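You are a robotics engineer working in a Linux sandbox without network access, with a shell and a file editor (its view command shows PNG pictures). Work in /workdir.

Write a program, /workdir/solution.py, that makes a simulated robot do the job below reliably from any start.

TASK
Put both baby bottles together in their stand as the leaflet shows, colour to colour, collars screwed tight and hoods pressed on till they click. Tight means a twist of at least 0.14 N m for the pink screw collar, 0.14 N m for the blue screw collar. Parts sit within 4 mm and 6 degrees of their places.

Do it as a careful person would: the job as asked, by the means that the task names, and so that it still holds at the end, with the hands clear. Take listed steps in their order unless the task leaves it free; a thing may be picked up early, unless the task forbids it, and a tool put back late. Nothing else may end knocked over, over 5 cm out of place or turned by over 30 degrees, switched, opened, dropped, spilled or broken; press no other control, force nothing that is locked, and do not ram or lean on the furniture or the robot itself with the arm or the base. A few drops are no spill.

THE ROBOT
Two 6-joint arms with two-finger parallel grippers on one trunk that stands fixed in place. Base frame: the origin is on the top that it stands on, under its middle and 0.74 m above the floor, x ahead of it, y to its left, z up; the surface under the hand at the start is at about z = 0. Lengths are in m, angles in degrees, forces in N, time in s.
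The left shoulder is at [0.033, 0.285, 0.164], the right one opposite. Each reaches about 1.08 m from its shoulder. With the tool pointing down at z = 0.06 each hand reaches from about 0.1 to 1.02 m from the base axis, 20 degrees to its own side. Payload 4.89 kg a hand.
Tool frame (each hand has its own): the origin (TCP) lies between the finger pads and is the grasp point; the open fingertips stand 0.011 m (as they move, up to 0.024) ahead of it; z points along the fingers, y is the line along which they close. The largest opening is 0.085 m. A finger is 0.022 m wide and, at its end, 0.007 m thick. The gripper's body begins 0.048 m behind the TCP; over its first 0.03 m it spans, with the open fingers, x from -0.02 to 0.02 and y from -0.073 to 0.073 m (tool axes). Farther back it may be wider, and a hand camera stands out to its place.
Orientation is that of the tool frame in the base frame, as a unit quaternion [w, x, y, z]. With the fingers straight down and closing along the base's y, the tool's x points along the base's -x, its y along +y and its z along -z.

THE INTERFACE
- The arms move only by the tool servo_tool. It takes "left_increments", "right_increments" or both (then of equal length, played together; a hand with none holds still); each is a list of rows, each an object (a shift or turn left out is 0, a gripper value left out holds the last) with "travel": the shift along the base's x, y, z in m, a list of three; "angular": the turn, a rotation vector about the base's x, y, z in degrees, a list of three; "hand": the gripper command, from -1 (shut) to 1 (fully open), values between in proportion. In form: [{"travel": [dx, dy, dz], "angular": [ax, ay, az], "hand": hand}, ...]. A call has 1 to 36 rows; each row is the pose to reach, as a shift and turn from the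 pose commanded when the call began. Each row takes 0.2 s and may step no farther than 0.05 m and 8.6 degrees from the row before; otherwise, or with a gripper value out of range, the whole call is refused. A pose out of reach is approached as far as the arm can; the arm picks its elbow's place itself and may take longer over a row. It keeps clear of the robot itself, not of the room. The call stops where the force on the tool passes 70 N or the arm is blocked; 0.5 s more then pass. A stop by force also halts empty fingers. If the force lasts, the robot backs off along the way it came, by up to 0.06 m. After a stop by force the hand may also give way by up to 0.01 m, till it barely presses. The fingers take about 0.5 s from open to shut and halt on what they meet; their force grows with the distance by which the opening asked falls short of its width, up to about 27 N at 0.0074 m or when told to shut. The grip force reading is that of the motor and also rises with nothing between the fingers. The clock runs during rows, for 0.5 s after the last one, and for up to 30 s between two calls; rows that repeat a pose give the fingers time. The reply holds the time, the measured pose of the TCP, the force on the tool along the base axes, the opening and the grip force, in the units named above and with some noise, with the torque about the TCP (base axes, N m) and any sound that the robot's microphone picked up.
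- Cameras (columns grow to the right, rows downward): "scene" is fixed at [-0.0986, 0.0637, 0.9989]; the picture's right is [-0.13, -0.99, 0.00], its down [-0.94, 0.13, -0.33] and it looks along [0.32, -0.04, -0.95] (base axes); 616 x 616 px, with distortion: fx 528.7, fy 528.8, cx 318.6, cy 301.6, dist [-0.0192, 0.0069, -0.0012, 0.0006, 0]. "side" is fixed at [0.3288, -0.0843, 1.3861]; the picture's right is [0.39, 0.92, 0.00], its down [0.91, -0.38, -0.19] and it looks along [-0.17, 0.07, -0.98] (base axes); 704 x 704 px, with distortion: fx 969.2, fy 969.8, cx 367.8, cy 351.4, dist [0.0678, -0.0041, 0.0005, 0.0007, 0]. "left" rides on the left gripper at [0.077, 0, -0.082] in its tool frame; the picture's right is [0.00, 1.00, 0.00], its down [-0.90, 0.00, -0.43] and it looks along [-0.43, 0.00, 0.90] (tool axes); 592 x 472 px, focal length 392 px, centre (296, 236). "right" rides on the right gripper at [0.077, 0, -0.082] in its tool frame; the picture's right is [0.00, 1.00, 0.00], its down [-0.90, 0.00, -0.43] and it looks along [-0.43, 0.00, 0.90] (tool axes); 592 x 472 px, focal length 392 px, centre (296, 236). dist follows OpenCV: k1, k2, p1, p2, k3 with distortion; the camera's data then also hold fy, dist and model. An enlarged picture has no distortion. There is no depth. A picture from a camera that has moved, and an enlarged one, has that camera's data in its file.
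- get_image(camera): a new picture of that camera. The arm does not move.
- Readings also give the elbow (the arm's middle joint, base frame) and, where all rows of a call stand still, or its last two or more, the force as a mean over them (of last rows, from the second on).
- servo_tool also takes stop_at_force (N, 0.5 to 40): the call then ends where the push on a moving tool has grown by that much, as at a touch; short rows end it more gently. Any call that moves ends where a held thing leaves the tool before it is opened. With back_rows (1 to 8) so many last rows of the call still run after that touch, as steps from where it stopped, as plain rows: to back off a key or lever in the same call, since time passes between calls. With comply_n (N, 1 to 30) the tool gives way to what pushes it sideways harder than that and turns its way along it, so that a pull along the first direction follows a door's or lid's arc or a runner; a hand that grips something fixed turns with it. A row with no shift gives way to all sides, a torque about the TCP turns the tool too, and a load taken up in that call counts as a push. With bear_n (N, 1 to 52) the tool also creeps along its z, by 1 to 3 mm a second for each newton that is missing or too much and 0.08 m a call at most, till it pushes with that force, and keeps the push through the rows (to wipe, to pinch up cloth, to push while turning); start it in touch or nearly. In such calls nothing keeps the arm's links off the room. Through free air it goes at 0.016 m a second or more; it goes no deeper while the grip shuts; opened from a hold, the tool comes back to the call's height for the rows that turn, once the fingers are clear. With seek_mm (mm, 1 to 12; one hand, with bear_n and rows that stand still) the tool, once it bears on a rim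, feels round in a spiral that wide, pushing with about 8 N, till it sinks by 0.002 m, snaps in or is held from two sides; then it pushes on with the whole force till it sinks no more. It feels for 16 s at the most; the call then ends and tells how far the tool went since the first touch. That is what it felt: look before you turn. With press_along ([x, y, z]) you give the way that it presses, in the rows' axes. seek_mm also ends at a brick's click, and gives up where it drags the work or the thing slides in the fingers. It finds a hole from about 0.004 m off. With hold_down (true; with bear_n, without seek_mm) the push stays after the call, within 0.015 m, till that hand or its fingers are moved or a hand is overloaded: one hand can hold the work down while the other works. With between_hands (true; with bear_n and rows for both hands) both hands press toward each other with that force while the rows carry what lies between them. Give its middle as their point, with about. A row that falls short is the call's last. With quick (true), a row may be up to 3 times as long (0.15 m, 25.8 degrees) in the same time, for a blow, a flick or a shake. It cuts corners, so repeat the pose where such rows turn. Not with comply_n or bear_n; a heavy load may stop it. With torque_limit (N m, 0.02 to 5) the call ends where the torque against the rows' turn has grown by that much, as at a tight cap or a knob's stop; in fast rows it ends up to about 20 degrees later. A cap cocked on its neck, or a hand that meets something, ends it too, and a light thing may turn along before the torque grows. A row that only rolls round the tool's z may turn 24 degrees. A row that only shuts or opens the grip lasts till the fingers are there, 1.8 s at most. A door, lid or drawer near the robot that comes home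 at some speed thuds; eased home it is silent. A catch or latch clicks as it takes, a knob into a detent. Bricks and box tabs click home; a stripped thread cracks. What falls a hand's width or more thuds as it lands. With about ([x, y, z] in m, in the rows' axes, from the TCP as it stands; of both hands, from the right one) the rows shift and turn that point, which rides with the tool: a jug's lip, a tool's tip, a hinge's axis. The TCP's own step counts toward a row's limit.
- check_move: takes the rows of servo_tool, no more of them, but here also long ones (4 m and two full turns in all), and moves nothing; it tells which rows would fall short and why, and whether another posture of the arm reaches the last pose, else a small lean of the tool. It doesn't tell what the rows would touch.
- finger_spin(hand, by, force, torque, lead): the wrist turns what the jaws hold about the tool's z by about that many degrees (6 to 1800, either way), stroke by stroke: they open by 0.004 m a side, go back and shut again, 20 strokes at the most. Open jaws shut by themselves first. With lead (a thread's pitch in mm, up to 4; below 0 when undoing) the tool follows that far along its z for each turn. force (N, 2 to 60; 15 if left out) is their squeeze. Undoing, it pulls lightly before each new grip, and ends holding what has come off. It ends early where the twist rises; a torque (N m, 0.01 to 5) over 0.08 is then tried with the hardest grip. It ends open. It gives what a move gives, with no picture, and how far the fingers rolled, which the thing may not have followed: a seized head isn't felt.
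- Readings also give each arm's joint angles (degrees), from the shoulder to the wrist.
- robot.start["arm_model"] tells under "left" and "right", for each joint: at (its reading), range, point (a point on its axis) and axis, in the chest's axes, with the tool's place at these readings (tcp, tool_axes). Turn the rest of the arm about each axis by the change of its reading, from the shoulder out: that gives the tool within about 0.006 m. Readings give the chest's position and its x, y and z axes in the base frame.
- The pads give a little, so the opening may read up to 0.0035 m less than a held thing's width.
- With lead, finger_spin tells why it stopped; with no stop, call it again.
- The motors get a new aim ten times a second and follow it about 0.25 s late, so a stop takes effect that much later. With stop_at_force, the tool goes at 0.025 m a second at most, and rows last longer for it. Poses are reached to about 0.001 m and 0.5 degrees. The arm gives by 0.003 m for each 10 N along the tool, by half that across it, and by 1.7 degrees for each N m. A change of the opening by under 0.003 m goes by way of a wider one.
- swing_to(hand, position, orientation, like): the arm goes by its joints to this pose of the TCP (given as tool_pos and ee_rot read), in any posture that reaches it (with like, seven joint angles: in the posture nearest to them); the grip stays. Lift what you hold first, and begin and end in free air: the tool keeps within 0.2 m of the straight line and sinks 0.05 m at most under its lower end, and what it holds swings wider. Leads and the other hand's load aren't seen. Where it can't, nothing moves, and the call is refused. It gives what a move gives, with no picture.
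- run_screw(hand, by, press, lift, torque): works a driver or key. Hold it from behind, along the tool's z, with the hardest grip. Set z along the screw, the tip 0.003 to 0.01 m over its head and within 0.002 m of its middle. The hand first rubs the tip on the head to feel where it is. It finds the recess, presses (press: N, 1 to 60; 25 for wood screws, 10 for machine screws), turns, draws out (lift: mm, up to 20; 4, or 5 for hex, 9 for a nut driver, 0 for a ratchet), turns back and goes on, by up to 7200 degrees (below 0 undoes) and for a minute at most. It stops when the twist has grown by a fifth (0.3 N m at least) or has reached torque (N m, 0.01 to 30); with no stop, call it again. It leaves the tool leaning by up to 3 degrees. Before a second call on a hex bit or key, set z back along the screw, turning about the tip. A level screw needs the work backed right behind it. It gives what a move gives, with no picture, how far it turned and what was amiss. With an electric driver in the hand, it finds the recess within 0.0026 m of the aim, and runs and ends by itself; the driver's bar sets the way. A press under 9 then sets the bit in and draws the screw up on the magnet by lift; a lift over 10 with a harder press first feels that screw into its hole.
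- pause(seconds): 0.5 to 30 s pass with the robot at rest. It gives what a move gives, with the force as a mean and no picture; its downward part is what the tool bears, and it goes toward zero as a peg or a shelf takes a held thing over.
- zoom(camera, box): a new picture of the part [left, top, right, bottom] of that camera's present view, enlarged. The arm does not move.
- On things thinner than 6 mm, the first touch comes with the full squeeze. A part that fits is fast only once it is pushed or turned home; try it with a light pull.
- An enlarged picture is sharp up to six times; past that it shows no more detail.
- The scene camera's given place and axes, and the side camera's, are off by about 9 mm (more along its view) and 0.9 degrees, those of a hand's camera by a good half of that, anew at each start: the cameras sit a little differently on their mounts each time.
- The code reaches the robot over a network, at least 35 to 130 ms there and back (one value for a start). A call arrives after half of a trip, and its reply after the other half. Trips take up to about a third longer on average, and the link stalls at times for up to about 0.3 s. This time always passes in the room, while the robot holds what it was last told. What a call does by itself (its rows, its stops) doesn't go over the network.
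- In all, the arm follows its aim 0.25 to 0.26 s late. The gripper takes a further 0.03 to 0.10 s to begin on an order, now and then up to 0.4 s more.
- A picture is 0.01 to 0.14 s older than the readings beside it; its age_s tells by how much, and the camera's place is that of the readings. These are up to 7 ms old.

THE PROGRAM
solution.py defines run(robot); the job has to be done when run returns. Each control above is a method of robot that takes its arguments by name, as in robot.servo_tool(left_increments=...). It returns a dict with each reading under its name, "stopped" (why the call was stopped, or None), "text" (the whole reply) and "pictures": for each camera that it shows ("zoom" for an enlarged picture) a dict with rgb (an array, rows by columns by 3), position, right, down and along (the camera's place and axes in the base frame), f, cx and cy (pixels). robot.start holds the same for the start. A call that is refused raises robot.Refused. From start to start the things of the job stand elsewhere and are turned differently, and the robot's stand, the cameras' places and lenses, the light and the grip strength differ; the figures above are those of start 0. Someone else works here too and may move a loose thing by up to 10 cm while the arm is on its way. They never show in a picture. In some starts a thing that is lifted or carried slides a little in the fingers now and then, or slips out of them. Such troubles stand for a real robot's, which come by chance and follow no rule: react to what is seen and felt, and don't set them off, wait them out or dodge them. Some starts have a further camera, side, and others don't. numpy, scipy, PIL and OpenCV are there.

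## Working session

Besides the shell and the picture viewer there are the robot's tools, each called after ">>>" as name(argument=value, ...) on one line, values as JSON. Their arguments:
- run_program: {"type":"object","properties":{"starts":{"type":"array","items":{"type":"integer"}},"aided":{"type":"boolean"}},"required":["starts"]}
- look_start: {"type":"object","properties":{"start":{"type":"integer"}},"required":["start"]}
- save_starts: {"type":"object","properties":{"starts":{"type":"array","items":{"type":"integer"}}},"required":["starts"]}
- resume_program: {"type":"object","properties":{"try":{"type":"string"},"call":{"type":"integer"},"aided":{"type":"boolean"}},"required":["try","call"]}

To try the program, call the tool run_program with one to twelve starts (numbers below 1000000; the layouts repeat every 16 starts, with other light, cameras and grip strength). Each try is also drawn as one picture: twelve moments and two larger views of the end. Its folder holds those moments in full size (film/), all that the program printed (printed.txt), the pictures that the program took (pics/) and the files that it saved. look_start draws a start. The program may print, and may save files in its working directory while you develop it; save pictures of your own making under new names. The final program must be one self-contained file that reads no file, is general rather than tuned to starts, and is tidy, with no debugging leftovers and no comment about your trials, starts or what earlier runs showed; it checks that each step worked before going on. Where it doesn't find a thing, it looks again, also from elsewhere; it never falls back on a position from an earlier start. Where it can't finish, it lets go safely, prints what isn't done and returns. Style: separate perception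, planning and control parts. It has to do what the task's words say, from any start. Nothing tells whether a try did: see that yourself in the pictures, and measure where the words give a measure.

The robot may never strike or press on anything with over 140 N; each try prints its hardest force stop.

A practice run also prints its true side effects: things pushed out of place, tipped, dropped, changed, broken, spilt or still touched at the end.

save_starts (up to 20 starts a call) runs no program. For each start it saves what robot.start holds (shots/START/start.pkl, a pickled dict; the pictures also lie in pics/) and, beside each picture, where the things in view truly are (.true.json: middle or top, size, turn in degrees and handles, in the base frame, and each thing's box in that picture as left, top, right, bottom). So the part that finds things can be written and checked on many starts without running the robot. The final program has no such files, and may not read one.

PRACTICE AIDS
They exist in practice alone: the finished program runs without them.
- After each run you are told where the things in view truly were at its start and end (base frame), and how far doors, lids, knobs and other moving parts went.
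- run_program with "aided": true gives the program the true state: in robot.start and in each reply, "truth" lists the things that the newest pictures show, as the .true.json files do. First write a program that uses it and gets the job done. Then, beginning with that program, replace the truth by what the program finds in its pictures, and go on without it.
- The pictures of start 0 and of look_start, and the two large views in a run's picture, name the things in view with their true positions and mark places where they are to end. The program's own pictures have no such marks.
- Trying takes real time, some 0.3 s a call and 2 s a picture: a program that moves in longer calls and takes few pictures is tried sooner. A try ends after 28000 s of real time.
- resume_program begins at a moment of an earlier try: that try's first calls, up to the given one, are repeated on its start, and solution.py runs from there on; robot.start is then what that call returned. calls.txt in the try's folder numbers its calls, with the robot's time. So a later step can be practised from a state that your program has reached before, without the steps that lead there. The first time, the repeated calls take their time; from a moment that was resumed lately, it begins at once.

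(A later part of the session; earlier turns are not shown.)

```bash
cd /workdir; cat src/d_plan.py
```

```text
# ======================================================================================
# Planning: clearance and paths
# ======================================================================================
ROOM_FRONT, ROOM_LEFT = 0.63, 0.67
BODY_MARGIN, ELBOW_MARGIN = 0.016, 0.03  # the robot keeps this far from itself, and farther yet from an upper arm


def segment_distance(points, start, end):
    along = end - start
    t = np.clip(np.sum((points - start) * along, -1) / np.sum(along * along, -1), 0, 1)
    return np.linalg.norm(points - start - t[..., None] * along, axis=-1)


def outside(excess):
    """Signed distance from how far a point lies beyond each pair of faces."""
    return np.linalg.norm(np.maximum(excess, 0), axis=-1) + np.minimum(excess.max(-1), 0)


def capsule(start, end, radius):
    start, end = np.asarray(start, float), np.asarray(end, float)
    return lambda p: segment_distance(p, start, end) - radius


def box(centre, half, rot=np.eye(3)):
    return lambda p: outside(np.abs((p - centre) @ rot) - half)


def cylinder(foot, radius, height, axis=UP):
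    def distance(p):
        along = (p - foot) @ axis
        across = np.linalg.norm(p - foot - along[..., None] * axis, axis=-1)
        return outside(np.stack([across - radius, np.abs(along - height / 2) - height / 2], -1))
    return distance


def leaflet_solid(pose):
    """The leaning leaflet and all behind it; pose is the middle of its lower edge and its yaw."""
    slope = np.array([-LEAFLET_HEIGHT, 0.0, LEAFLET_DEPTH]) / np.hypot(LEAFLET_HEIGHT, LEAFLET_DEPTH)

    def distance(p):
        local = (p - [*pose[:2], 0.0]) @ turn(2, pose[2])
        return np.maximum(local @ slope, outside(np.stack([
            -local[..., 0], np.abs(local[..., 1]) - LEAFLET_WIDTH / 2, local[..., 2] - LEAFLET_HEIGHT], -1))) - 0.003
    return distance


MAST = [cylinder(np.zeros(3), 0.05, 0.09),
        box(np.array([-0.01, 0.0, 0.1]), np.array([0.095, 0.026, 0.011])),
        capsule((0.0, 0.0, 0.11), (-0.16, 0.0, 0.8), 0.02),
        capsule((-0.14, -0.03, 0.86), (-0.14, 0.03, 0.86), 0.07)]
ARM_BASES = [cylinder(SHOULDER * MIRROR[side] * (1, 1, 0), 0.075, SHOULDER[2]) for side in SIDES]

SPHERES_PER_CAPSULE = (4, 9, 4, 10, 4, 4, 6)


class Body:
    """One arm in many postures q, covered by spheres from its shoulder to what it carries."""

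    def __init__(self, side, q, opening=MAX_OPENING, load=None):
        self.side, self.shape = side, np.shape(q)[:-1]
        q = np.reshape(q, (-1, 6))
        self.valid = np.all(np.isfinite(q), -1)
        places = forward(side, q[self.valid])
        self.capsules = arm_capsules(places)
        centres, radii = [], []
        for (start, end, radius), count in zip(self.capsules[1:], SPHERES_PER_CAPSULE):
            t = np.linspace(0, 1, count)[:, None]
            centres.append(start[:, None] * (1 - t) + end[:, None] * t)
            radii += [radius] * count
        hand = gripper_spheres(opening) if load is None else np.vstack([gripper_spheres(opening), load])
        centres.append(places["tcp"][:, None] + hand[:, :3] @ np.swapaxes(places["rot"], 1, 2))
        self.centres = np.concatenate(centres, 1)
        self.radii = np.concatenate([radii, hand[:, 3]])
        self.works_low = np.concatenate([np.zeros(len(radii), bool), hand[:, 2] > -0.02])

    def least(self, distances):
        gaps = np.full(len(self.valid), -1.0)
        gaps[self.valid] = (distances - self.radii).min(-1, initial=1.0)
        return gaps.reshape(self.shape)

    def gap_to_room(self, solids):
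        """Least distance to walls, table, mast, the arm's own base and the given solids."""
        p = self.centres
        gap = np.minimum(ROOM_FRONT - p[..., 0], ROOM_LEFT - p[..., 1])
        gap = np.minimum(gap, np.where(self.works_low & (p[..., 2] > self.radii + 0.0005), 1.0, p[..., 2]))
        for solid in solids + MAST:
            gap = np.minimum(gap, solid(p))
        wrist = sum(SPHERES_PER_CAPSULE[:5])
        for start, end, radius in self.capsules[:3]:
            own = segment_distance(p[:, wrist:], start[:, None], end[:, None]) - radius
            gap[:, wrist:] = np.minimum(gap[:, wrist:], own - BODY_MARGIN)
        return self.least(gap)

    def gap_to_arm(self, other_q):
        gaps = np.array([solid(self.centres) for solid in arm_solids(other(self.side), other_q)])
        gaps[2:4] -= ELBOW_MARGIN
        gaps[4:, :, SPHERES_PER_CAPSULE[0]:sum(SPHERES_PER_CAPSULE[:3])] -= ELBOW_MARGIN
        return self.least(gaps.min(0) - BODY_MARGIN)


@dataclass
class Space:
    """What one arm has to keep clear of, and the shape of its hand meanwhile."""
    side: str
    solids: list
    other_q: np.ndarray
    opening: float = MAX_OPENING
    load: np.ndarray = None

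    def clearance(self, q):
        body = Body(self.side, q, self.opening, self.load)
        return np.minimum(body.gap_to_room(self.solids), body.gap_to_arm(self.other_q))


def arm_solids(side, q):
    places = forward(side, q)

    def on_tool(start, end, radius):
        return capsule(places["tcp"] + places["rot"] @ start, places["tcp"] + places["rot"] @ end, radius)

    return [capsule(*c) for c in arm_capsules(places)] + [
        on_tool((0, -0.055, -0.06), (0, 0.055, -0.06), 0.028), on_tool((-0.035, 0, -0.1), (0.089, 0, -0.1), 0.026),
        on_tool((0, -0.048, -0.04), (0, -0.044, 0.005), 0.016), on_tool((0, 0.048, -0.04), (0, 0.044, 0.005), 0.016)]


JOINT_LEVER = np.array([0.7, 0.7, 0.6, 0.3, 0.25, 0.1])


def joint_line(a, b, step=0.02):
    """Postures from a to b so close that nothing on the arm moves much over step between two."""
    count = int(np.ceil(np.linalg.norm((b - a) * JOINT_LEVER) / step)) + 1
    return np.linspace(a, b, max(count, 2))


def find_path(space, start, goal, margin=0.02, tries=400):
    """Waypoints in joint space from start to goal, or None."""
    ends = np.array([start, goal])
    end_gaps = space.clearance(ends)
    if end_gaps[1] < -0.002:
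        return None

    def free(a, b):
        line = joint_line(a, b)
        from_ends = np.linalg.norm((line[:, None] - ends) * JOINT_LEVER, axis=-1)
        needed = np.minimum(margin, (end_gaps - 0.002 + 0.15 * from_ends).min(-1))
        return bool(np.all(space.clearance(line) >= needed))

    if free(start, goal):
        return [start, goal]
    rng = np.random.default_rng(0)
    trees = [[[start]], [[goal]]]
    for attempt in range(tries):
        spread = np.array([0.5, 0.4, 0.4, 0.0, 0.1, 0.8]) * min(1.5, 0.3 + attempt / 60)
        via = start + rng.uniform() * (goal - start)
        noise = rng.normal(size=6) * spread
        noise[3] = noise[1] + noise[2] + 0.1 * rng.normal()
        via = np.clip(via + noise, JOINT_LOW, JOINT_HIGH)
        if space.clearance(via) < margin:
            continue
        links = []
        for tree in trees:
            nearest = sorted(tree, key=lambda path: np.linalg.norm((path[-1] - via) * JOINT_LEVER))
            links.append(next((path for path in [tree[0]] + nearest[:2] if free(path[-1], via)), None))
            if links[-1]:
                tree.append(links[-1] + [via])
        if all(links):
            return shorten(links[0] + [via] + links[1][::-1], free)
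    return None


def shorten(path, free):
    short = [path[0]]
    i = 0
    while i < len(path) - 1:
        i = next(j for j in range(len(path) - 1, i, -1) if j == i + 1 or free(path[i], path[j]))
        short.append(path[i])
    return short


# ======================================================================================
# Planning: grasps
# ======================================================================================
YAWS = np.radians(np.arange(-180, 180, 10))
HOVER, LEAST_BITE, MOST_LEAN_TO_FIT = 0.07, 0.004, np.radians(47)
STANDING_ROOM = np.mgrid[0.1:0.42:0.02, -0.42:0.43:0.02, 0:1].reshape(3, -1).T
LEAST_GAP, GOOD_GAP, HAND_LEEWAY = 0.003, 0.016, 0.008
SCREW_HEIGHT, SCREW_OPENING, HOLD_OPENING, HOLD_APPROACH = 0.144, 0.07, 0.08, 0.055
# Lean of the hand that holds a bottle from the side, and the height at which it takes hold.
HOLDS = ((-45, 0.056), (-50, 0.056), (-55, 0.058), (-60, 0.06), (-68, 0.07),
         (55, 0.056), (60, 0.056), (66, 0.058), (72, 0.062), (80, 0.075), (88, 0.088), (95, 0.088))
PARKS = [np.radians([pan, lift, elbow, lift + elbow, 90, pan])
         for pan, lift, elbow in ((-20, -15, 105), (10, -15, 90), (-55, -22, 62), (75, -25, 75))]


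def upright_to(axis):
    """The least rotation that takes the vertical to this axis."""
    return Rotation.align_vectors([axis], [UP])[0].as_matrix()


@dataclass
class Grip:
    """Foot and axis of a held part, in the tool frame."""
    foot: np.ndarray
    axis: np.ndarray

    @classmethod
    def planned(cls, shape, lean, floor, bite):
        axis = tool_rotation(0.0, lean).T @ UP
        touch = floor + bite * max(np.cos(lean), 0) + 0.011 * abs(np.sin(lean))
        return cls((finger_reach(shape.width) - bite) * UP - touch * axis, axis)

    def tool_poses(self, part):
        """The poses, all round a part's axis, in which the tool has this grip on it."""
        yaws = YAWS + np.arctan2(part.axis[1], part.axis[0])
        rot = upright_to(part.axis) @ turn(2, yaws) @ upright_to(TOOL_DOWN @ self.axis).T @ TOOL_DOWN
        return part.foot - rot @ self.foot, rot

    def tool_pose(self, part, rot):
        """The one of those poses that is nearest to a given orientation."""
        rot = Rotation.align_vectors([part.axis], [rot @ self.axis])[0].as_matrix() @ rot
        return part.foot - rot @ self.foot, rot

    def clears_palm(self, part):
        palm = gripper_spheres(part.shape.width)[:5]
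        return all(np.all(solid(palm[:, :3]) > palm[:, 3]) for solid in replace(part, foot=self.foot, axis=self.axis).solids())

    def slanted(self, shape):
        """A grip that stands the part on its rim, as far aslant as it may be, so that the tool leans less."""
        pivot = np.cross(self.axis, -UP)
        slant = min(np.radians(shape.slant), np.arccos(np.clip(-self.axis[2], -1, 1)))
        axis = Rotation.from_rotvec(slant * pivot / (np.linalg.norm(pivot) + 1e-9)).apply(self.axis)
        return Grip(self.foot - shape.radius * np.sin(slant) * axis, axis)

    def place(self, part, position, rot):
        """Note where the part is while the tool has this pose."""
        part.foot, part.axis = position + rot @ self.foot, rot @ self.axis

    def spheres(self, shape):
        rows = []
        for radius, bottom, top in shape.bulk:
            inset = min(0.6 * radius, (top - bottom) / 2)
            for height in np.linspace(bottom + inset, top - inset, 1 + round((top - bottom) / 0.025)):
                rows.append([*(self.foot + height * self.axis), 1.15 * radius])
        return np.array(rows)


@dataclass
class Move:
    """A straight stroke of one hand to a part, where the other arm waits meanwhile and where the part is to go."""
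    side: str
    grip: Grip
    rot: np.ndarray
    way_out: np.ndarray
    park: np.ndarray
    merit: float
    goal: Part


def open_width(shape):
    return min(MAX_OPENING, shape.width + shape.play)


def near_height(shape):
    """How far back from its grasp the hand has its fingertips just over a part."""
    return shape.height - shape.floor + 0.008


def hover_height(shape):
    return max(HOVER, near_height(shape) + 0.025, shape.rests and RACK_TOP - shape.rests + 0.025)


@dataclass
class Screwing:
    """The hand on this side holds the bottle; the other turns from yaw `start` down to `end`."""
    side: str
    position: np.ndarray
    rot: np.ndarray
    start: float
    end: float
    merit: float


def best_of(plans):
    return max(plans, key=lambda plan: plan.merit, default=None)


class Planner:
    """Chooses hands and grips; tool orientations that have just failed are shunned."""

    def __init__(self, world, arms):
        self.world, self.arms = world, arms
        self.chosen, self.shunned = [], []

    def choose(self, plans):
        plan = best_of(plans)
        self.chosen = [(plan.side, plan.rot)] if plan else []
        return plan

    def shun_last(self):
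        self.chosen, self.shunned = [], self.shunned + self.chosen

    def forget(self):
        self.chosen, self.shunned = [], []

    def dislike(self, side, rot):
        return sum(0.01 * (np.sum(rot * failed, (-2, -1)) > 1 + 2 * np.cos(0.5))
                   for failed_side, failed in self.shunned if failed_side == side)

    def parks(self, side):
        """Postures in which an arm can wait, beginning with its present one."""
        clear = Body(side, np.array(PARKS)).gap_to_room(self.world.solids()) > 0.01
        return [self.arms[side].joints] + list(np.array(PARKS)[clear])

    def strokes(self, side, grip, part, ways, length, solids):
        """Moves that reach a part along one of the ways, the clearest for each way and park."""
        position, rot = grip.tool_poses(part)
        lean = np.arccos(np.clip(-rot[:, 2, 2], -1, 1))
        moves = []
        for way in ways:
            way_out = np.broadcast_to(UP if way == "up" else -rot[:, :, 2], position.shape)
            q = inverse(side, position + np.linspace(0, length, 4)[:, None, None] * way_out, rot)
            body = Body(side, q, open_width(part.shape))
            room = body.gap_to_room(solids).min(0)
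            if room.max() < LEAST_GAP:
                continue
            cost = self.dislike(side, rot) + 0.012 * lean ** 2 + 0.003 * lean + 0.0005 * np.abs(np.nan_to_num(q[0, :, 5]))
            for rank, park in enumerate(self.parks(other(side))):
                gap = np.minimum(room, body.gap_to_arm(park).min(0))
                merit = np.minimum(gap, GOOD_GAP) + 0.1 * np.minimum(gap, 0.04) - cost - 0.0005 * (rank + 2 * bool(rank))
                i = np.argmax(np.where(gap < LEAST_GAP, -np.inf, merit))
                if gap[i] >= LEAST_GAP:
                    moves.append(Move(side, grip, rot[i], way_out[i], park, merit[i], part))
        return moves

    def lowerings(self, side, part, grip, goal):
        """Moves that lower a held part till it is at its goal: on a bottle, or standing or lying on the table."""
        if goal.well and -grip.axis[2] < np.cos(MOST_LEAN_TO_FIT):
            return []
        grip = grip if goal.fallen else grip.slanted(part.shape)
        solids = self.world.solids([part, *(self.world.stack(goal.well) if goal.well else ())])
        return self.strokes(side, grip, replace(goal, fallen=part.fallen), ["up"], part.shape.engage + 0.035, solids)

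    def placing(self, side, part, grip, goal):
        return self.choose(self.lowerings(side, part, grip, goal))

    def grasps(self, part):
        """The best move for each hand and grip that can take a part."""
        shape, solids = part.shape, self.world.solids([part])
        ways = ["up"] if part.in_rack else ["up", "back"]
        leans = np.radians(np.arange(-shape.lean, shape.lean + 1, 10))
        bites = [shape.bite] + part.fallen * [LEAST_BITE]
        for side, lean, floor, bite in itertools.product(SIDES, leans, (shape.floor, *shape.lower), bites):
            grip = Grip.planned(shape, lean, floor, bite)
            move = grip.clears_palm(part) and best_of(self.strokes(side, grip, part, ways, hover_height(shape), solids))
            if move:
                cost = 0.003 * (part.foot[1] * MIRROR[side][1] < 0) + 0.1 * (shape.floor - floor) + shape.bite - bite
                yield replace(move, merit=move.merit - cost)

    def taking(self, part, goals):
        """The best way to take a part to the first of the goals that one grip can bring it to."""
        takes = sorted(self.grasps(part), key=lambda move: -move.merit)
        moves = []
        for goal in goals if takes else ():
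            for take in takes:
                if moves and best_of(moves).merit >= take.merit:
                    break
                moves += [replace(take, merit=min(take.merit, put.merit), goal=goal)
                          for put in self.lowerings(take.side, part, take.grip, goal)]
            if moves:
                break
        return self.choose(moves)

    def spots(self, part):
        """A few places on the table that have room for a part, the near ones first."""
        room = np.min([solid(STANDING_ROOM + 0.02 * UP) for solid in self.world.solids([part]) + MAST + ARM_BASES], 0)
        merit = np.minimum(room, 0.11) - 0.1 * np.linalg.norm(STANDING_ROOM - part.middle, axis=1)
        spots = []
        for i in np.argsort(-merit):
            if room[i] > 0.05 and all(np.linalg.norm(STANDING_ROOM[i] - spot) > 0.12 for spot in spots):
                spots.append(STANDING_ROOM[i])
        return spots[:4]

    def goals(self, part, seat, lying_too=True):
        """Where a part could go next, best first: on its seat, upright on the table, or lying so that it can be stood up."""
        if part.kind == "vent" or not part.fallen:
            yield seat
        if part.kind != "vent":
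            yield from (Part(part.kind, part.colour, spot) for spot in self.spots(part))
        if part.fallen and lying_too:
            for spot, heading in itertools.product(self.spots(part), range(0, 360, 60)):
                goal = lying(part.kind, part.colour, spot, heading, TILTS[part.kind][0])
                then = Planner(replace(self.world, parts=[goal if p is part else p for p in self.world.parts]), self.arms)
                if then.has_room(goal) and then.taking(goal, then.goals(goal, seat, False)):
                    yield goal

    def has_room(self, part):
        points = part.foot + np.linspace(0, part.shape.height, 6)[:, None] * part.axis
        return min(solid(points).min() for solid in self.world.solids([part]) + MAST + ARM_BASES) > part.shape.radius + 0.02

    def pressing(self, hood):
        """The best way to bring the shut fingertips down on a hood."""
        grip, solids = Grip((hood.shape.height + finger_reach(0.0)) * UP, -UP), self.world.solids(self.world.stack(hood.well))
        return self.choose([move for side in SIDES for move in self.strokes(side, grip, hood, ["up"], HOVER, solids)])

    def screwing(self, colour):
        """The best way to hold a bottle while the other hand turns its collar."""
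        well, solids = self.world.wells[colour], self.world.solids(self.world.stack(colour))
        outward = well - np.mean(list(self.world.wells.values()), 0)
        plans = []
        for holder in SIDES:
            heights = SCREW_HEIGHT + np.array([0.0, HOVER])[:, None, None]
            q_turning = inverse(other(holder), well + heights * UP, tool_rotation(YAWS))
            turning = Body(other(holder), q_turning, SCREW_OPENING)
            turning_room = turning.gap_to_room(solids)
            for lean, height in HOLDS:
                rot = tool_rotation(np.radians(np.arange(-180, 180, 5)), np.radians(lean))
                position = well + height * UP - 0.003 * rot[:, :, 2]
                q = inverse(holder, position - np.linspace(0, HOLD_APPROACH, 3)[:, None, None] * rot[:, :, 2], rot)
                room = Body(holder, q, HOLD_OPENING).gap_to_room(solids).min(0)
                cost = self.dislike(holder, rot) + np.full(len(rot), 0.004 * (outward[1] * MIRROR[holder][1] < 0))
                for i in np.nonzero(room > LEAST_GAP)[0]:
                    gaps = np.minimum(turning_room, turning.gap_to_arm(q[0, i]) + HAND_LEEWAY)
                    gaps[1] = np.minimum(gaps[1], turning.gap_to_arm(q[-1, i])[1]) - HAND_LEEWAY / 2
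                    for steps in (15, 12, 9, 6):
                        window = (np.arange(len(YAWS))[:, None] + np.arange(steps + 1)) % len(YAWS)
                        smooth = np.all(np.abs(np.diff(q_turning[0, window, 5])) < 1, axis=1)
                        gap = np.where(smooth, np.minimum(gaps[0, window].min(1), gaps[1, window[:, -1]]), -1)
                        j = np.argmax(np.minimum(gap, 0.03) + 0.1 * gaps[0, window].mean(1))
                        if gap[j] > LEAST_GAP:
                            merit = min(gap[j], room[i], GOOD_GAP) + 0.1 * min(room[i], 0.03) + 0.0003 * steps - cost[i]
                            plans.append(Screwing(holder, position[i], rot[i], YAWS[j] + np.radians(10 * steps), YAWS[j], merit))
        return self.choose(plans)
```

```bash
cd /workdir; cat src/e_ctl.py
```

```text
# ======================================================================================
# Control: one arm
# ======================================================================================
class Trouble(Exception):
    """A step did not work."""


class NoWay(Trouble):
    """No clear path was found; nothing has been touched."""


class Moved(Trouble):
    """A thing is not where it was last seen."""


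def hand_command(opening):
    return float(np.clip(2 * opening / MAX_OPENING - 1, -1, 1))


class Arm:
    """Moves one hand. Rows count from the commanded pose, so that pose is tracked as `aim`."""

    def __init__(self, robot, side, readings):
        self.robot, self.side, self.readings = robot, side, readings
        self.aim, self.aim_rot = self.position, self.rot
        self.in_the_clear = self.aim, self.aim_rot
        self.sounds = ""

    def read(self, name):
        return np.array(self.readings[f"{self.side}_{name}"], float)

    @property
    def position(self):
        return self.read("tool_pos")

    @property
    def rot(self):
        return Rotation.from_quat(np.roll(self.read("ee_rot"), -1)).as_matrix()

    @property
    def joints(self):
        return np.radians(np.delete(self.read("joint angles"), 2))

    @property
    def width(self):
        return float(self.read("gripper_width"))

    def row(self, position, rot):
        return {"travel": (position - self.aim).tolist(),
                "angular": np.degrees(rotation_vector(rot @ self.aim_rot.T)).tolist()}

    def play(self, rows, **options):
        """Send rows and bring the aim up to date."""
        reply = self.robot.servo_tool(**{f"{self.side}_increments": rows}, **options)
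        self.readings.update(reply)
        self.sounds += str(reply.get("heard") or "")
        travel, angular = (np.array(rows[-1].get(key, (0, 0, 0)), float) for key in ("travel", "angular"))
        aim = self.aim + travel
        aim_rot = Rotation.from_rotvec(angular, degrees=True).as_matrix() @ self.aim_rot
        if "on the row's line" in (reply["stopped"] or "") and np.linalg.norm(travel) > 0.002:
            aim = self.aim + travel * (self.position - self.aim) @ travel / (travel @ travel)
        if np.linalg.norm(aim - self.position) > 0.004 or "the measured one" in (reply["stopped"] or ""):
            aim = self.position
        elif np.linalg.norm(travel) > 0.01 and not reply["stopped"]:
            aim += 0.25 * (self.position - aim)
        if reply["stopped"] or np.linalg.norm(rotation_vector(aim_rot @ self.rot.T)) > 0.003:
            aim_rot = self.rot
        self.aim, self.aim_rot = aim, aim_rot
        return reply

    def follow(self, path):
        """Follow waypoints in joint space; True if the hand got to the last one."""
        fine = np.vstack([joint_line(a, b, 0.002) for a, b in zip(path, path[1:])])
        places = forward(self.side, fine)
        shift = np.linalg.norm(np.diff(places["tcp"], axis=0), axis=1)
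        swing = Rotation.from_matrix(places["rot"][1:] @ np.swapaxes(places["rot"][:-1], 1, 2)).magnitude()
        sweep = np.abs(np.diff(fine[:, :3], axis=0)).max(1)
        progress = np.cumsum([0, *np.maximum.reduce([shift / 0.035, swing / 0.12, sweep / 0.13])])
        marks = np.linspace(0, progress[-1], int(progress[-1]) + 2)[1:]
        chosen = np.minimum(np.searchsorted(progress, marks), len(fine) - 1)
        for leg in np.array_split(chosen, int(np.ceil(len(chosen) / 24))):
            rows = [self.row(places["tcp"][i], places["rot"][i]) for i in leg]
            stopped = self.play(rows + rows[-1:])["stopped"]
            self.in_the_clear = self.aim, self.aim_rot
            if stopped or np.linalg.norm(self.position - places["tcp"][leg[-1]]) > 0.006:
                return False
        return True

    def line(self, position, rot=None, step=0.02, **options):
        """Go straight to a pose, with a correction if the hand ends beside it; True if it got there."""
        rot = self.aim_rot if rot is None else rot
        for leeway in (0.002, 0.003):
            travel, angular = (np.array(value) for value in self.row(position, rot).values())
            count = int(min(34, max(np.linalg.norm(travel) / step, np.linalg.norm(angular) / 7.0) + 1))
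            rows = [{"travel": (travel * t).tolist(), "angular": (angular * t).tolist()}
                    for t in np.arange(1, count + 1) / count]
            if self.play(rows + rows[-1:], **options)["stopped"]:
                return False
            if np.linalg.norm(self.position - position) < leeway:
                return True
            self.aim = self.position
        return False

    def fingers(self, opening):
        self.play([{"hand": hand_command(opening)}] * 2)

    def back_off(self):
        """Go straight back to where the last way through free air ended."""
        if np.linalg.norm(self.in_the_clear[0] - self.aim) > 0.003:
            self.line(*self.in_the_clear, step=0.012)

    def roll(self, angle, degrees_per_row, travel, **options):
        """Turn the tool clockwise about the vertical; returns how far it turned and whether the twist stopped it."""
        count = min(36, int(abs(np.degrees(angle)) / degrees_per_row) + 1)
        before = self.rot
        reply = self.play([{"travel": (travel * t).tolist(), "angular": [0.0, 0.0, -np.degrees(angle) * t]}
                           for t in np.arange(1, count + 1) / count], **options)
        return -rotation_vector(self.rot @ before.T)[2], "torque" in (reply["stopped"] or "")
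```

```bash
cd /workdir; cat src/f_job.py
```

```text
# ======================================================================================
# Control: the job
# ======================================================================================
# Poses (x, y, yaw, lean) from which the left hand looks down on the table, round after round.
LOOKOUTS = (((0.16, 0.08, 60, 0), (0.1, 0.08, 30, 10), (0.16, 0.26, -90, 10)),
            ((0.22, 0.2, 0, 10), (0.28, 0.3, -40, 0), (0.28, 0.12, -130, 0)),
            ((0.2, 0.0, -20, 0), (0.3, 0.2, 80, 0), (0.32, 0.42, -90, 0)),
            ((0.22, 0.44, -90, 20), (0.16, 0.5, 0, 10), (0.1, 0.5, 0, 20), (-0.02, 0.5, 60, 20)))
LOOKOUT_HEIGHT = 0.36
ASIDES = np.array([(0, 0, 0), (0, 0, 0), (1, 0, 0), (-1, 0, 0), (0, 1, 0), (0, -1, 0)]) * 0.0012
HOME = 0.003
THREAD_PITCH, SNUG, TIGHT, TIGHT_FOOT = 0.004, 0.12, 0.4, 0.119
TRIES = 8


@dataclass
class Load:
    """A part in a hand, and how it can rest if it is set down."""
    arm: Arm
    part: Part
    grip: Grip
    rest: Part


class Job:
    def __init__(self, robot):
        self.readings = dict(robot.start)
        self.arms = {side: Arm(robot, side, self.readings) for side in SIDES}
        self.world = World()
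        self.eyes = Eyes(robot, self.arms, self.world)
        self.planner = Planner(self.world, self.arms)
        self.load = None
        self.offered, self.tight, self.clicked = set(), set(), set()

    # ---- getting about

    def travel(self, side, goal):
        """Bring an arm to a posture by a clear path."""
        arm = self.arms[side]
        load = self.load if self.load and self.load.arm is arm else None
        for margin in (0.025, 0.012, 0.006):
            if np.abs(goal - arm.joints).max() < 0.003:
                return
            space = Space(side, self.world.solids([load.part] if load else []), self.arms[other(side)].joints,
                          arm.width, load and load.grip.spheres(load.part.shape))
            path = find_path(space, arm.joints, goal, margin) if np.all(np.isfinite(goal)) else None
            if path:
                arrived = arm.follow(path)
                if load:
                    self.check_load()
                if arrived:
                    return
                if self.readings["stopped"]:
                    raise Trouble(f"the {side} arm was stopped on its way: {self.readings['stopped']}")
        raise NoWay(f"no clear path for the {side} arm")

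    def go(self, side, position, rot):
        self.travel(side, inverse(side, position, rot))

    def make_room(self, side, park):
        """Have the other arm wait where a move of this one needs it."""
        try:
            self.travel(other(side), park)
        except NoWay:
            self.travel(side, PARKS[0])
            self.travel(other(side), park)

    def park(self):
        self.make_room("left", PARKS[0])
        self.travel("left", PARKS[0])

    # ---- looking round

    def look_from(self, side, poses):
        """Pictures from those of the tool poses that the arm can get to."""
        views = []
        for position, rot in poses:
            try:
                self.go(side, position, rot)
            except NoWay:
                continue
            views.append(self.eyes.look(side))
        return views

    def look_round(self, side, lookouts):
        m = MIRROR[side]
        self.arms[side].fingers(MAX_OPENING)
        self.make_room(side, PARKS[0])
        return self.look_from(side, [(np.array([x, y, LOOKOUT_HEIGHT]) * m, tool_rotation(np.radians(yaw) * m[1], np.radians(lean)))
                                     for x, y, yaw, lean in lookouts])

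    def get_bearings(self, side):
        """Find the stand and calibrate this hand's camera on its rings; returns the pictures from above."""
        for lookouts in (LOOKOUTS[0], *LOOKOUTS):
            views = self.look_round(side, lookouts)
            if views and self.eyes.first_sight(side, views):
                over = np.mean(list(self.world.wells.values()), 0) + (0.02, 0.0, 0.17)
                near = self.look_from(side, [(over, tool_rotation(np.radians(yaw) * MIRROR[side][1])) for yaw in (-100, 80)])
                if self.eyes.calibrate(side, views + near):
                    return views
        raise Trouble(f"the {side} hand's camera does not find the stand")

    def take_stock(self, views=(), least_rounds=1):
        """Look round, from more and more places, till all things are found."""
        if views and self.eyes.take_stock(views, fallen_too=False):
            return
        for rounds in range(1 + bool(views), len(LOOKOUTS) + 1):
            views = [*views, *(view for side in SIDES for view in self.look_round(side, LOOKOUTS[rounds - 1]))]
            if views and rounds >= min(least_rounds, len(LOOKOUTS)) and self.eyes.take_stock(views, True, self.offered):
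                return

    # ---- taking a part

    def approach(self, part, move):
        """Bring the open fingers just over a part and look at it twice; False if it is not quite where it was."""
        arm, shape = self.arms[move.side], part.shape
        self.make_room(move.side, move.park)
        arm.fingers(open_width(shape))
        for height, leeway, get_to in ((hover_height(shape), 0.008, partial(self.go, move.side)), (near_height(shape), 0.003, arm.line)):
            position, rot = move.grip.tool_pose(part, move.rot)
            get_to(position + height * move.way_out, rot)
            before = part.middle
            if not self.eyes.locate(self.eyes.look(move.side), part):
                raise Moved(f"the {part.name} is no longer where it was")
            if np.linalg.norm(part.middle - before) > leeway:
                arm.back_off()
                return False
        return True

    def take(self, part, seat):
        """Grasp and lift a part; True if this grip can put it on its seat, False if it has to be set down first."""
        for _ in range(3):
            move = self.planner.taking(part, self.planner.goals(part, seat))
            if not move:
                raise Trouble(f"no way to grasp the {part.name}")
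            if self.approach(part, move):
                break
        else:
            raise Moved(f"the {part.name} does not keep its place")
        arm, shape = self.arms[move.side], part.shape
        position, rot = move.grip.tool_pose(part, move.rot)
        if not arm.line(position, rot, step=0.004, stop_at_force=5):
            raise Trouble(f"the fingers did not get to the {part.name}")
        self.grasp(arm, shape)
        self.load = Load(arm, part, move.grip, replace(part) if move.goal.well else move.goal)
        arm.line(position + 0.008 * UP)
        self.check_load()
        arm.line(position + 0.008 * UP + hover_height(shape) * move.way_out)
        self.check_load()
        arm.in_the_clear = arm.aim, arm.aim_rot
        self.see_load(self.eyes.look(move.side))
        return bool(move.goal.well)

    def grasp(self, arm, shape):
        arm.fingers(0.0)
        if abs(arm.width - shape.width) > 0.0045:
            raise Trouble(f"the {arm.side} fingers closed to {arm.width:.3f} m instead of {shape.width:.3f} m")

    def check_load(self):
        load = self.load
        load.grip.place(load.part, load.arm.position, load.arm.rot)
        if abs(load.arm.width - load.part.shape.width) > 0.006:
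            self.load = None
            self.world.parts.remove(load.part)
            raise Trouble(f"the {load.part.name} slipped out of the fingers")

    def see_load(self, view):
        """Measure how the part sits in the fingers; True if it was seen there."""
        grip = self.eyes.in_hand(view, self.load.part, self.load.grip)
        self.load.grip = grip or self.load.grip
        return grip is not None

    # ---- putting a part on

    def line_up(self, seat):
        """Bring the held part over its seat, by one picture that shows both; returns the tool pose at the seat."""
        arm, part, stack = self.load.arm, self.load.part, self.world.stack(seat.well)
        expected = (stack[-1].foot if len(stack) > 1 else self.world.wells[seat.well])[:2]
        seat.foot[:2] = expected
        move = self.planner.placing(arm.side, part, self.load.grip, seat)
        if not move:
            raise Trouble(f"no way to put the {part.name} on")
        self.make_room(arm.side, move.park)
        above = (part.shape.engage + 0.035) * UP

        def trust(target):
            return target.weight * (1 - 0.3 * ramp(np.linalg.norm(target.foot[:2] - expected), 0.002, 0.004))

        best = None
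        for aside in (0.012, 0.04, 0.0):
            position, rot = self.load.grip.tool_pose(seat, move.rot)
            for view in self.look_from(arm.side, [(position + above - aside * rot[:, 0] * (1, 1, 0), rot)]):
                if self.see_load(view):
                    best = max(filter(None, (best, self.eyes.target(view, seat.well))), key=trust)
            if best and trust(best) > 0.7:
                break
        if best is None or best.weight < SURE:
            raise Trouble(f"the {part.name} and its place cannot be made out")
        seat.foot[:2] = best.foot[:2]
        position, rot = self.load.grip.tool_pose(seat, move.rot)
        self.go(arm.side, position + above, rot)
        return position, rot

    def slide_home(self, position, rot):
        """Lower the held part to its seat, a little to either side if it catches on an edge; True if it got there."""
        arm, part = self.load.arm, self.load.part
        height, arm.sounds = part.shape.engage + 0.008, ""
        for aside in ASIDES:
            arm.line(position + aside + height * UP, rot)
            arm.line(position + aside - 0.005 * UP, rot, step=0.002, stop_at_force=4)
            if part.kind == "collar" and arm.position[2] - position[2] > HOME:
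                arm.play([{}] * 10, bear_n=6)
            if part.kind == "hood" and arm.position[2] - position[2] < HOME + 0.001 and not arm.sounds:
                arm.line(arm.aim - 0.01 * UP, step=0.002, stop_at_force=14)
            self.check_load()
            height = arm.position[2] - position[2]
            if "snap" in arm.sounds or height < HOME:
                return True
            before = part.foot
            if part.kind != "hood" and self.see_load(self.eyes.look(arm.side)):
                if part.foot[2] < part.shape.seat + HOME:
                    return True
                if np.linalg.norm((part.foot - before)[:2]) > 0.0015:
                    break
            height += 0.004
        arm.line(position + (part.shape.engage + 0.035) * UP, rot, step=0.01)
        self.check_load()
        return False

    def let_go(self, goal):
        arm, part = self.load.arm, self.load.part
        arm.fingers(open_width(part.shape))
        self.load = None
        part.foot, part.axis, part.well, part.fallen = goal.foot, goal.axis, goal.well, goal.fallen
        arm.line(arm.aim + hover_height(part.shape) * UP)
        arm.in_the_clear = arm.aim, arm.aim_rot

    def set_down(self):
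        """Put the held part where it can rest."""
        arm, part, rest = self.load.arm, self.load.part, self.load.rest
        move = self.planner.placing(arm.side, part, self.load.grip, rest)
        if not move:
            raise NoWay(f"no way to set the {part.name} down")
        position, rot = move.grip.tool_pose(rest, move.rot)
        self.make_room(arm.side, move.park)
        self.go(arm.side, position + hover_height(part.shape) * UP, rot)
        arm.line(position - 0.004 * UP, rot, step=0.003, stop_at_force=4)
        self.check_load()
        self.let_go(rest)

    def fit(self, kind, colour):
        """Take a part, by way of the open table if need be, put it on its bottle and see that it sits there."""
        loose, seat = self.world.loose(kind, colour), self.world.seat(kind, colour)
        if not loose:
            raise Trouble(f"no {kind} for the {colour} bottle is in sight")
        part = min(loose, key=lambda part: (not part.fallen, np.linalg.norm(part.foot - seat.foot)))
        for _ in range(4):
            if self.take(part, seat):
                break
            self.set_down()
        else:
            raise Trouble(f"no grip brings the {part.name} to its bottle")
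        arm = self.load.arm
        self.offered.add((kind, colour))
        if not any(self.slide_home(*self.line_up(seat)) for _ in range(3)):
            raise Trouble(f"the {part.name} does not go home")
        self.let_go(seat)
        if kind == "hood" and "snap" in arm.sounds:
            self.clicked.add(colour)
        self.see_seated(arm, part)

    def see_seated(self, arm, part):
        if not (self.eyes.locate(self.eyes.look(arm.side), part) and self.world.sits(part)):
            colour, part.well = part.well, None
            self.clicked.discard(colour)
            raise Trouble(f"the {part.name} does not sit on the {colour} bottle")

    def press_on(self, colour):
        """Press a hood down with the shut fingers."""
        hood = self.world.stack(colour)[-1]
        move = self.planner.pressing(hood)
        if not move or not self.approach(hood, move):
            raise Trouble(f"no way to press the {hood.name} on")
        arm = self.arms[move.side]
        position, rot = move.grip.tool_pose(hood, move.rot)
        arm.fingers(0.0)
        arm.line(position + 0.008 * UP, rot)
        arm.line(position - 0.015 * UP, rot, step=0.002, stop_at_force=30)
        arm.back_off()
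        arm.fingers(open_width(hood.shape))
        self.clicked.add(colour)
        self.see_seated(arm, hood)

    # ---- screwing

    def tighten(self, colour):
        """Hold a bottle with one hand and screw its collar tight with the other."""
        plan, collar = self.planner.screwing(colour), self.world.stack(colour)[-1]
        if not plan:
            raise Trouble(f"no way to hold the {colour} bottle")
        holder, turner = self.arms[plan.side], self.arms[other(plan.side)]
        well = self.world.wells[colour]
        self.make_room(holder.side, PARKS[0])
        holder.fingers(HOLD_OPENING)
        self.go(holder.side, plan.position - HOLD_APPROACH * plan.rot[:, 2], plan.rot)
        turner.fingers(open_width(collar.shape))
        self.go(turner.side, well + (SCREW_HEIGHT + HOVER) * UP, tool_rotation(plan.start))
        if not holder.line(plan.position + self.see_collar(turner, collar) - well, step=0.004, stop_at_force=5):
            raise Trouble(f"the fingers did not get to the {colour} bottle")
        self.grasp(holder, SHAPES["bottle"])
        centre = self.see_collar(turner, collar) + SCREW_HEIGHT * UP
        if not turner.line(centre, step=0.004, stop_at_force=5):
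            raise Trouble(f"the fingers did not get to the {collar.name}")
        self.screw(turner, centre, plan.start - plan.end)
        turner.fingers(open_width(collar.shape))
        turner.line(centre + HOVER * UP)
        turner.in_the_clear = turner.aim, turner.aim_rot
        collar.foot = np.array([*collar.foot[:2], TIGHT_FOOT + 0.002])
        self.see_collar(turner, collar)
        if collar.foot[2] > TIGHT_FOOT + 0.004:
            raise Trouble(f"the {collar.name} has jammed before it was down")
        self.tight.add(colour)
        holder.fingers(HOLD_OPENING)
        holder.back_off()

    def see_collar(self, arm, collar):
        """The point of the table under a collar's axis, which has to be over its well."""
        well = self.world.wells[collar.well]
        if not self.eyes.locate(self.eyes.look(arm.side), collar) or np.linalg.norm((collar.foot - well)[:2]) > 0.008:
            raise Moved(f"the {collar.name} is no longer where it was")
        return collar.foot * (1, 1, 0)

    def screw(self, arm, centre, stroke):
        """Turn the collar stroke by stroke till it is snug, then slowly, till a fresh grip gets it no farther."""
        snug = False
        for _ in range(int(7 * np.pi / stroke) + 6):
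            self.grasp(arm, SHAPES["collar"])
            angle, pace, limit = (np.radians(35), 1, TIGHT) if snug else (stroke, 5, SNUG)
            turned, stopped = arm.roll(angle, pace, -THREAD_PITCH * angle / (2 * np.pi) * UP, torque_limit=limit)
            if snug and stopped and turned < np.radians(5):
                return
            snug = stopped
            arm.fingers(SCREW_OPENING)
            arm.roll(-turned, 22, centre - arm.aim)
        raise Trouble("the collar turns without getting tight")

    # ---- the whole job

    def open_steps(self):
        """What the leaflet's first unfinished step still asks for, as pairs of words and action."""
        for kind in ORDER:
            steps = [(f"put the {kind} in its place on the {colour} side", partial(self.fit, kind, colour))
                     for colour in COLOURS if not self.world.has(kind, colour)]
            if kind == "collar" and not steps:
                steps = [(f"screw the {colour} collar tight", partial(self.tighten, colour))
                         for colour in COLOURS if colour not in self.tight]
            if kind == "hood":
                steps += [(f"press the {colour} hood on", partial(self.press_on, colour))
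                          for colour in COLOURS if self.world.has(kind, colour) and colour not in self.clicked]
            if steps:
                return steps
        return []

    def free_hands(self):
        """Back both hands out of whatever they were at, and set down what one of them holds."""
        for arm in sorted(self.arms.values(), key=lambda arm: -arm.position[2]):
            if not (self.load and self.load.arm is arm):
                arm.fingers(min(MAX_OPENING, arm.width + 0.015))
            arm.back_off()
        if self.load:
            self.set_down()

    def recover(self, troubles):
        """Get ready for another try, in another way unless a thing had merely been moved."""
        if not isinstance(troubles[-1], Moved):
            self.planner.shun_last()
        self.free_hands()
        if not isinstance(troubles[-1], NoWay):
            self.take_stock(least_rounds=len(troubles))

    def assemble(self):
        for arm in self.arms.values():
            arm.line(np.array([*arm.aim[:2], LOOKOUT_HEIGHT + 0.01]), step=0.035)
        self.park()
        self.take_stock([view for side in SIDES for view in self.get_bearings(side)])
        troubles = []
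        while steps := self.open_steps():
            try:
                if troubles:
                    self.recover(troubles)
                    steps = self.open_steps()
                steps[len(troubles) // 2 % len(steps)][1]()
                self.planner.forget()
                troubles = []
            except Trouble as trouble:
                troubles.append(trouble)
                if len(troubles) == TRIES:
                    raise


def run(robot):
    job = Job(robot)
    try:
        job.assemble()
    except (Trouble, robot.Refused) as trouble:
        print(f"Stopped: {trouble}. Not done: {'; '.join(words for words, _ in job.open_steps())}, and the steps after that.")
    for finish in (job.free_hands, job.park):
        try:
            finish()
        except (Trouble, robot.Refused) as trouble:
            print(f"The hands could not be cleared: {trouble}.")
```

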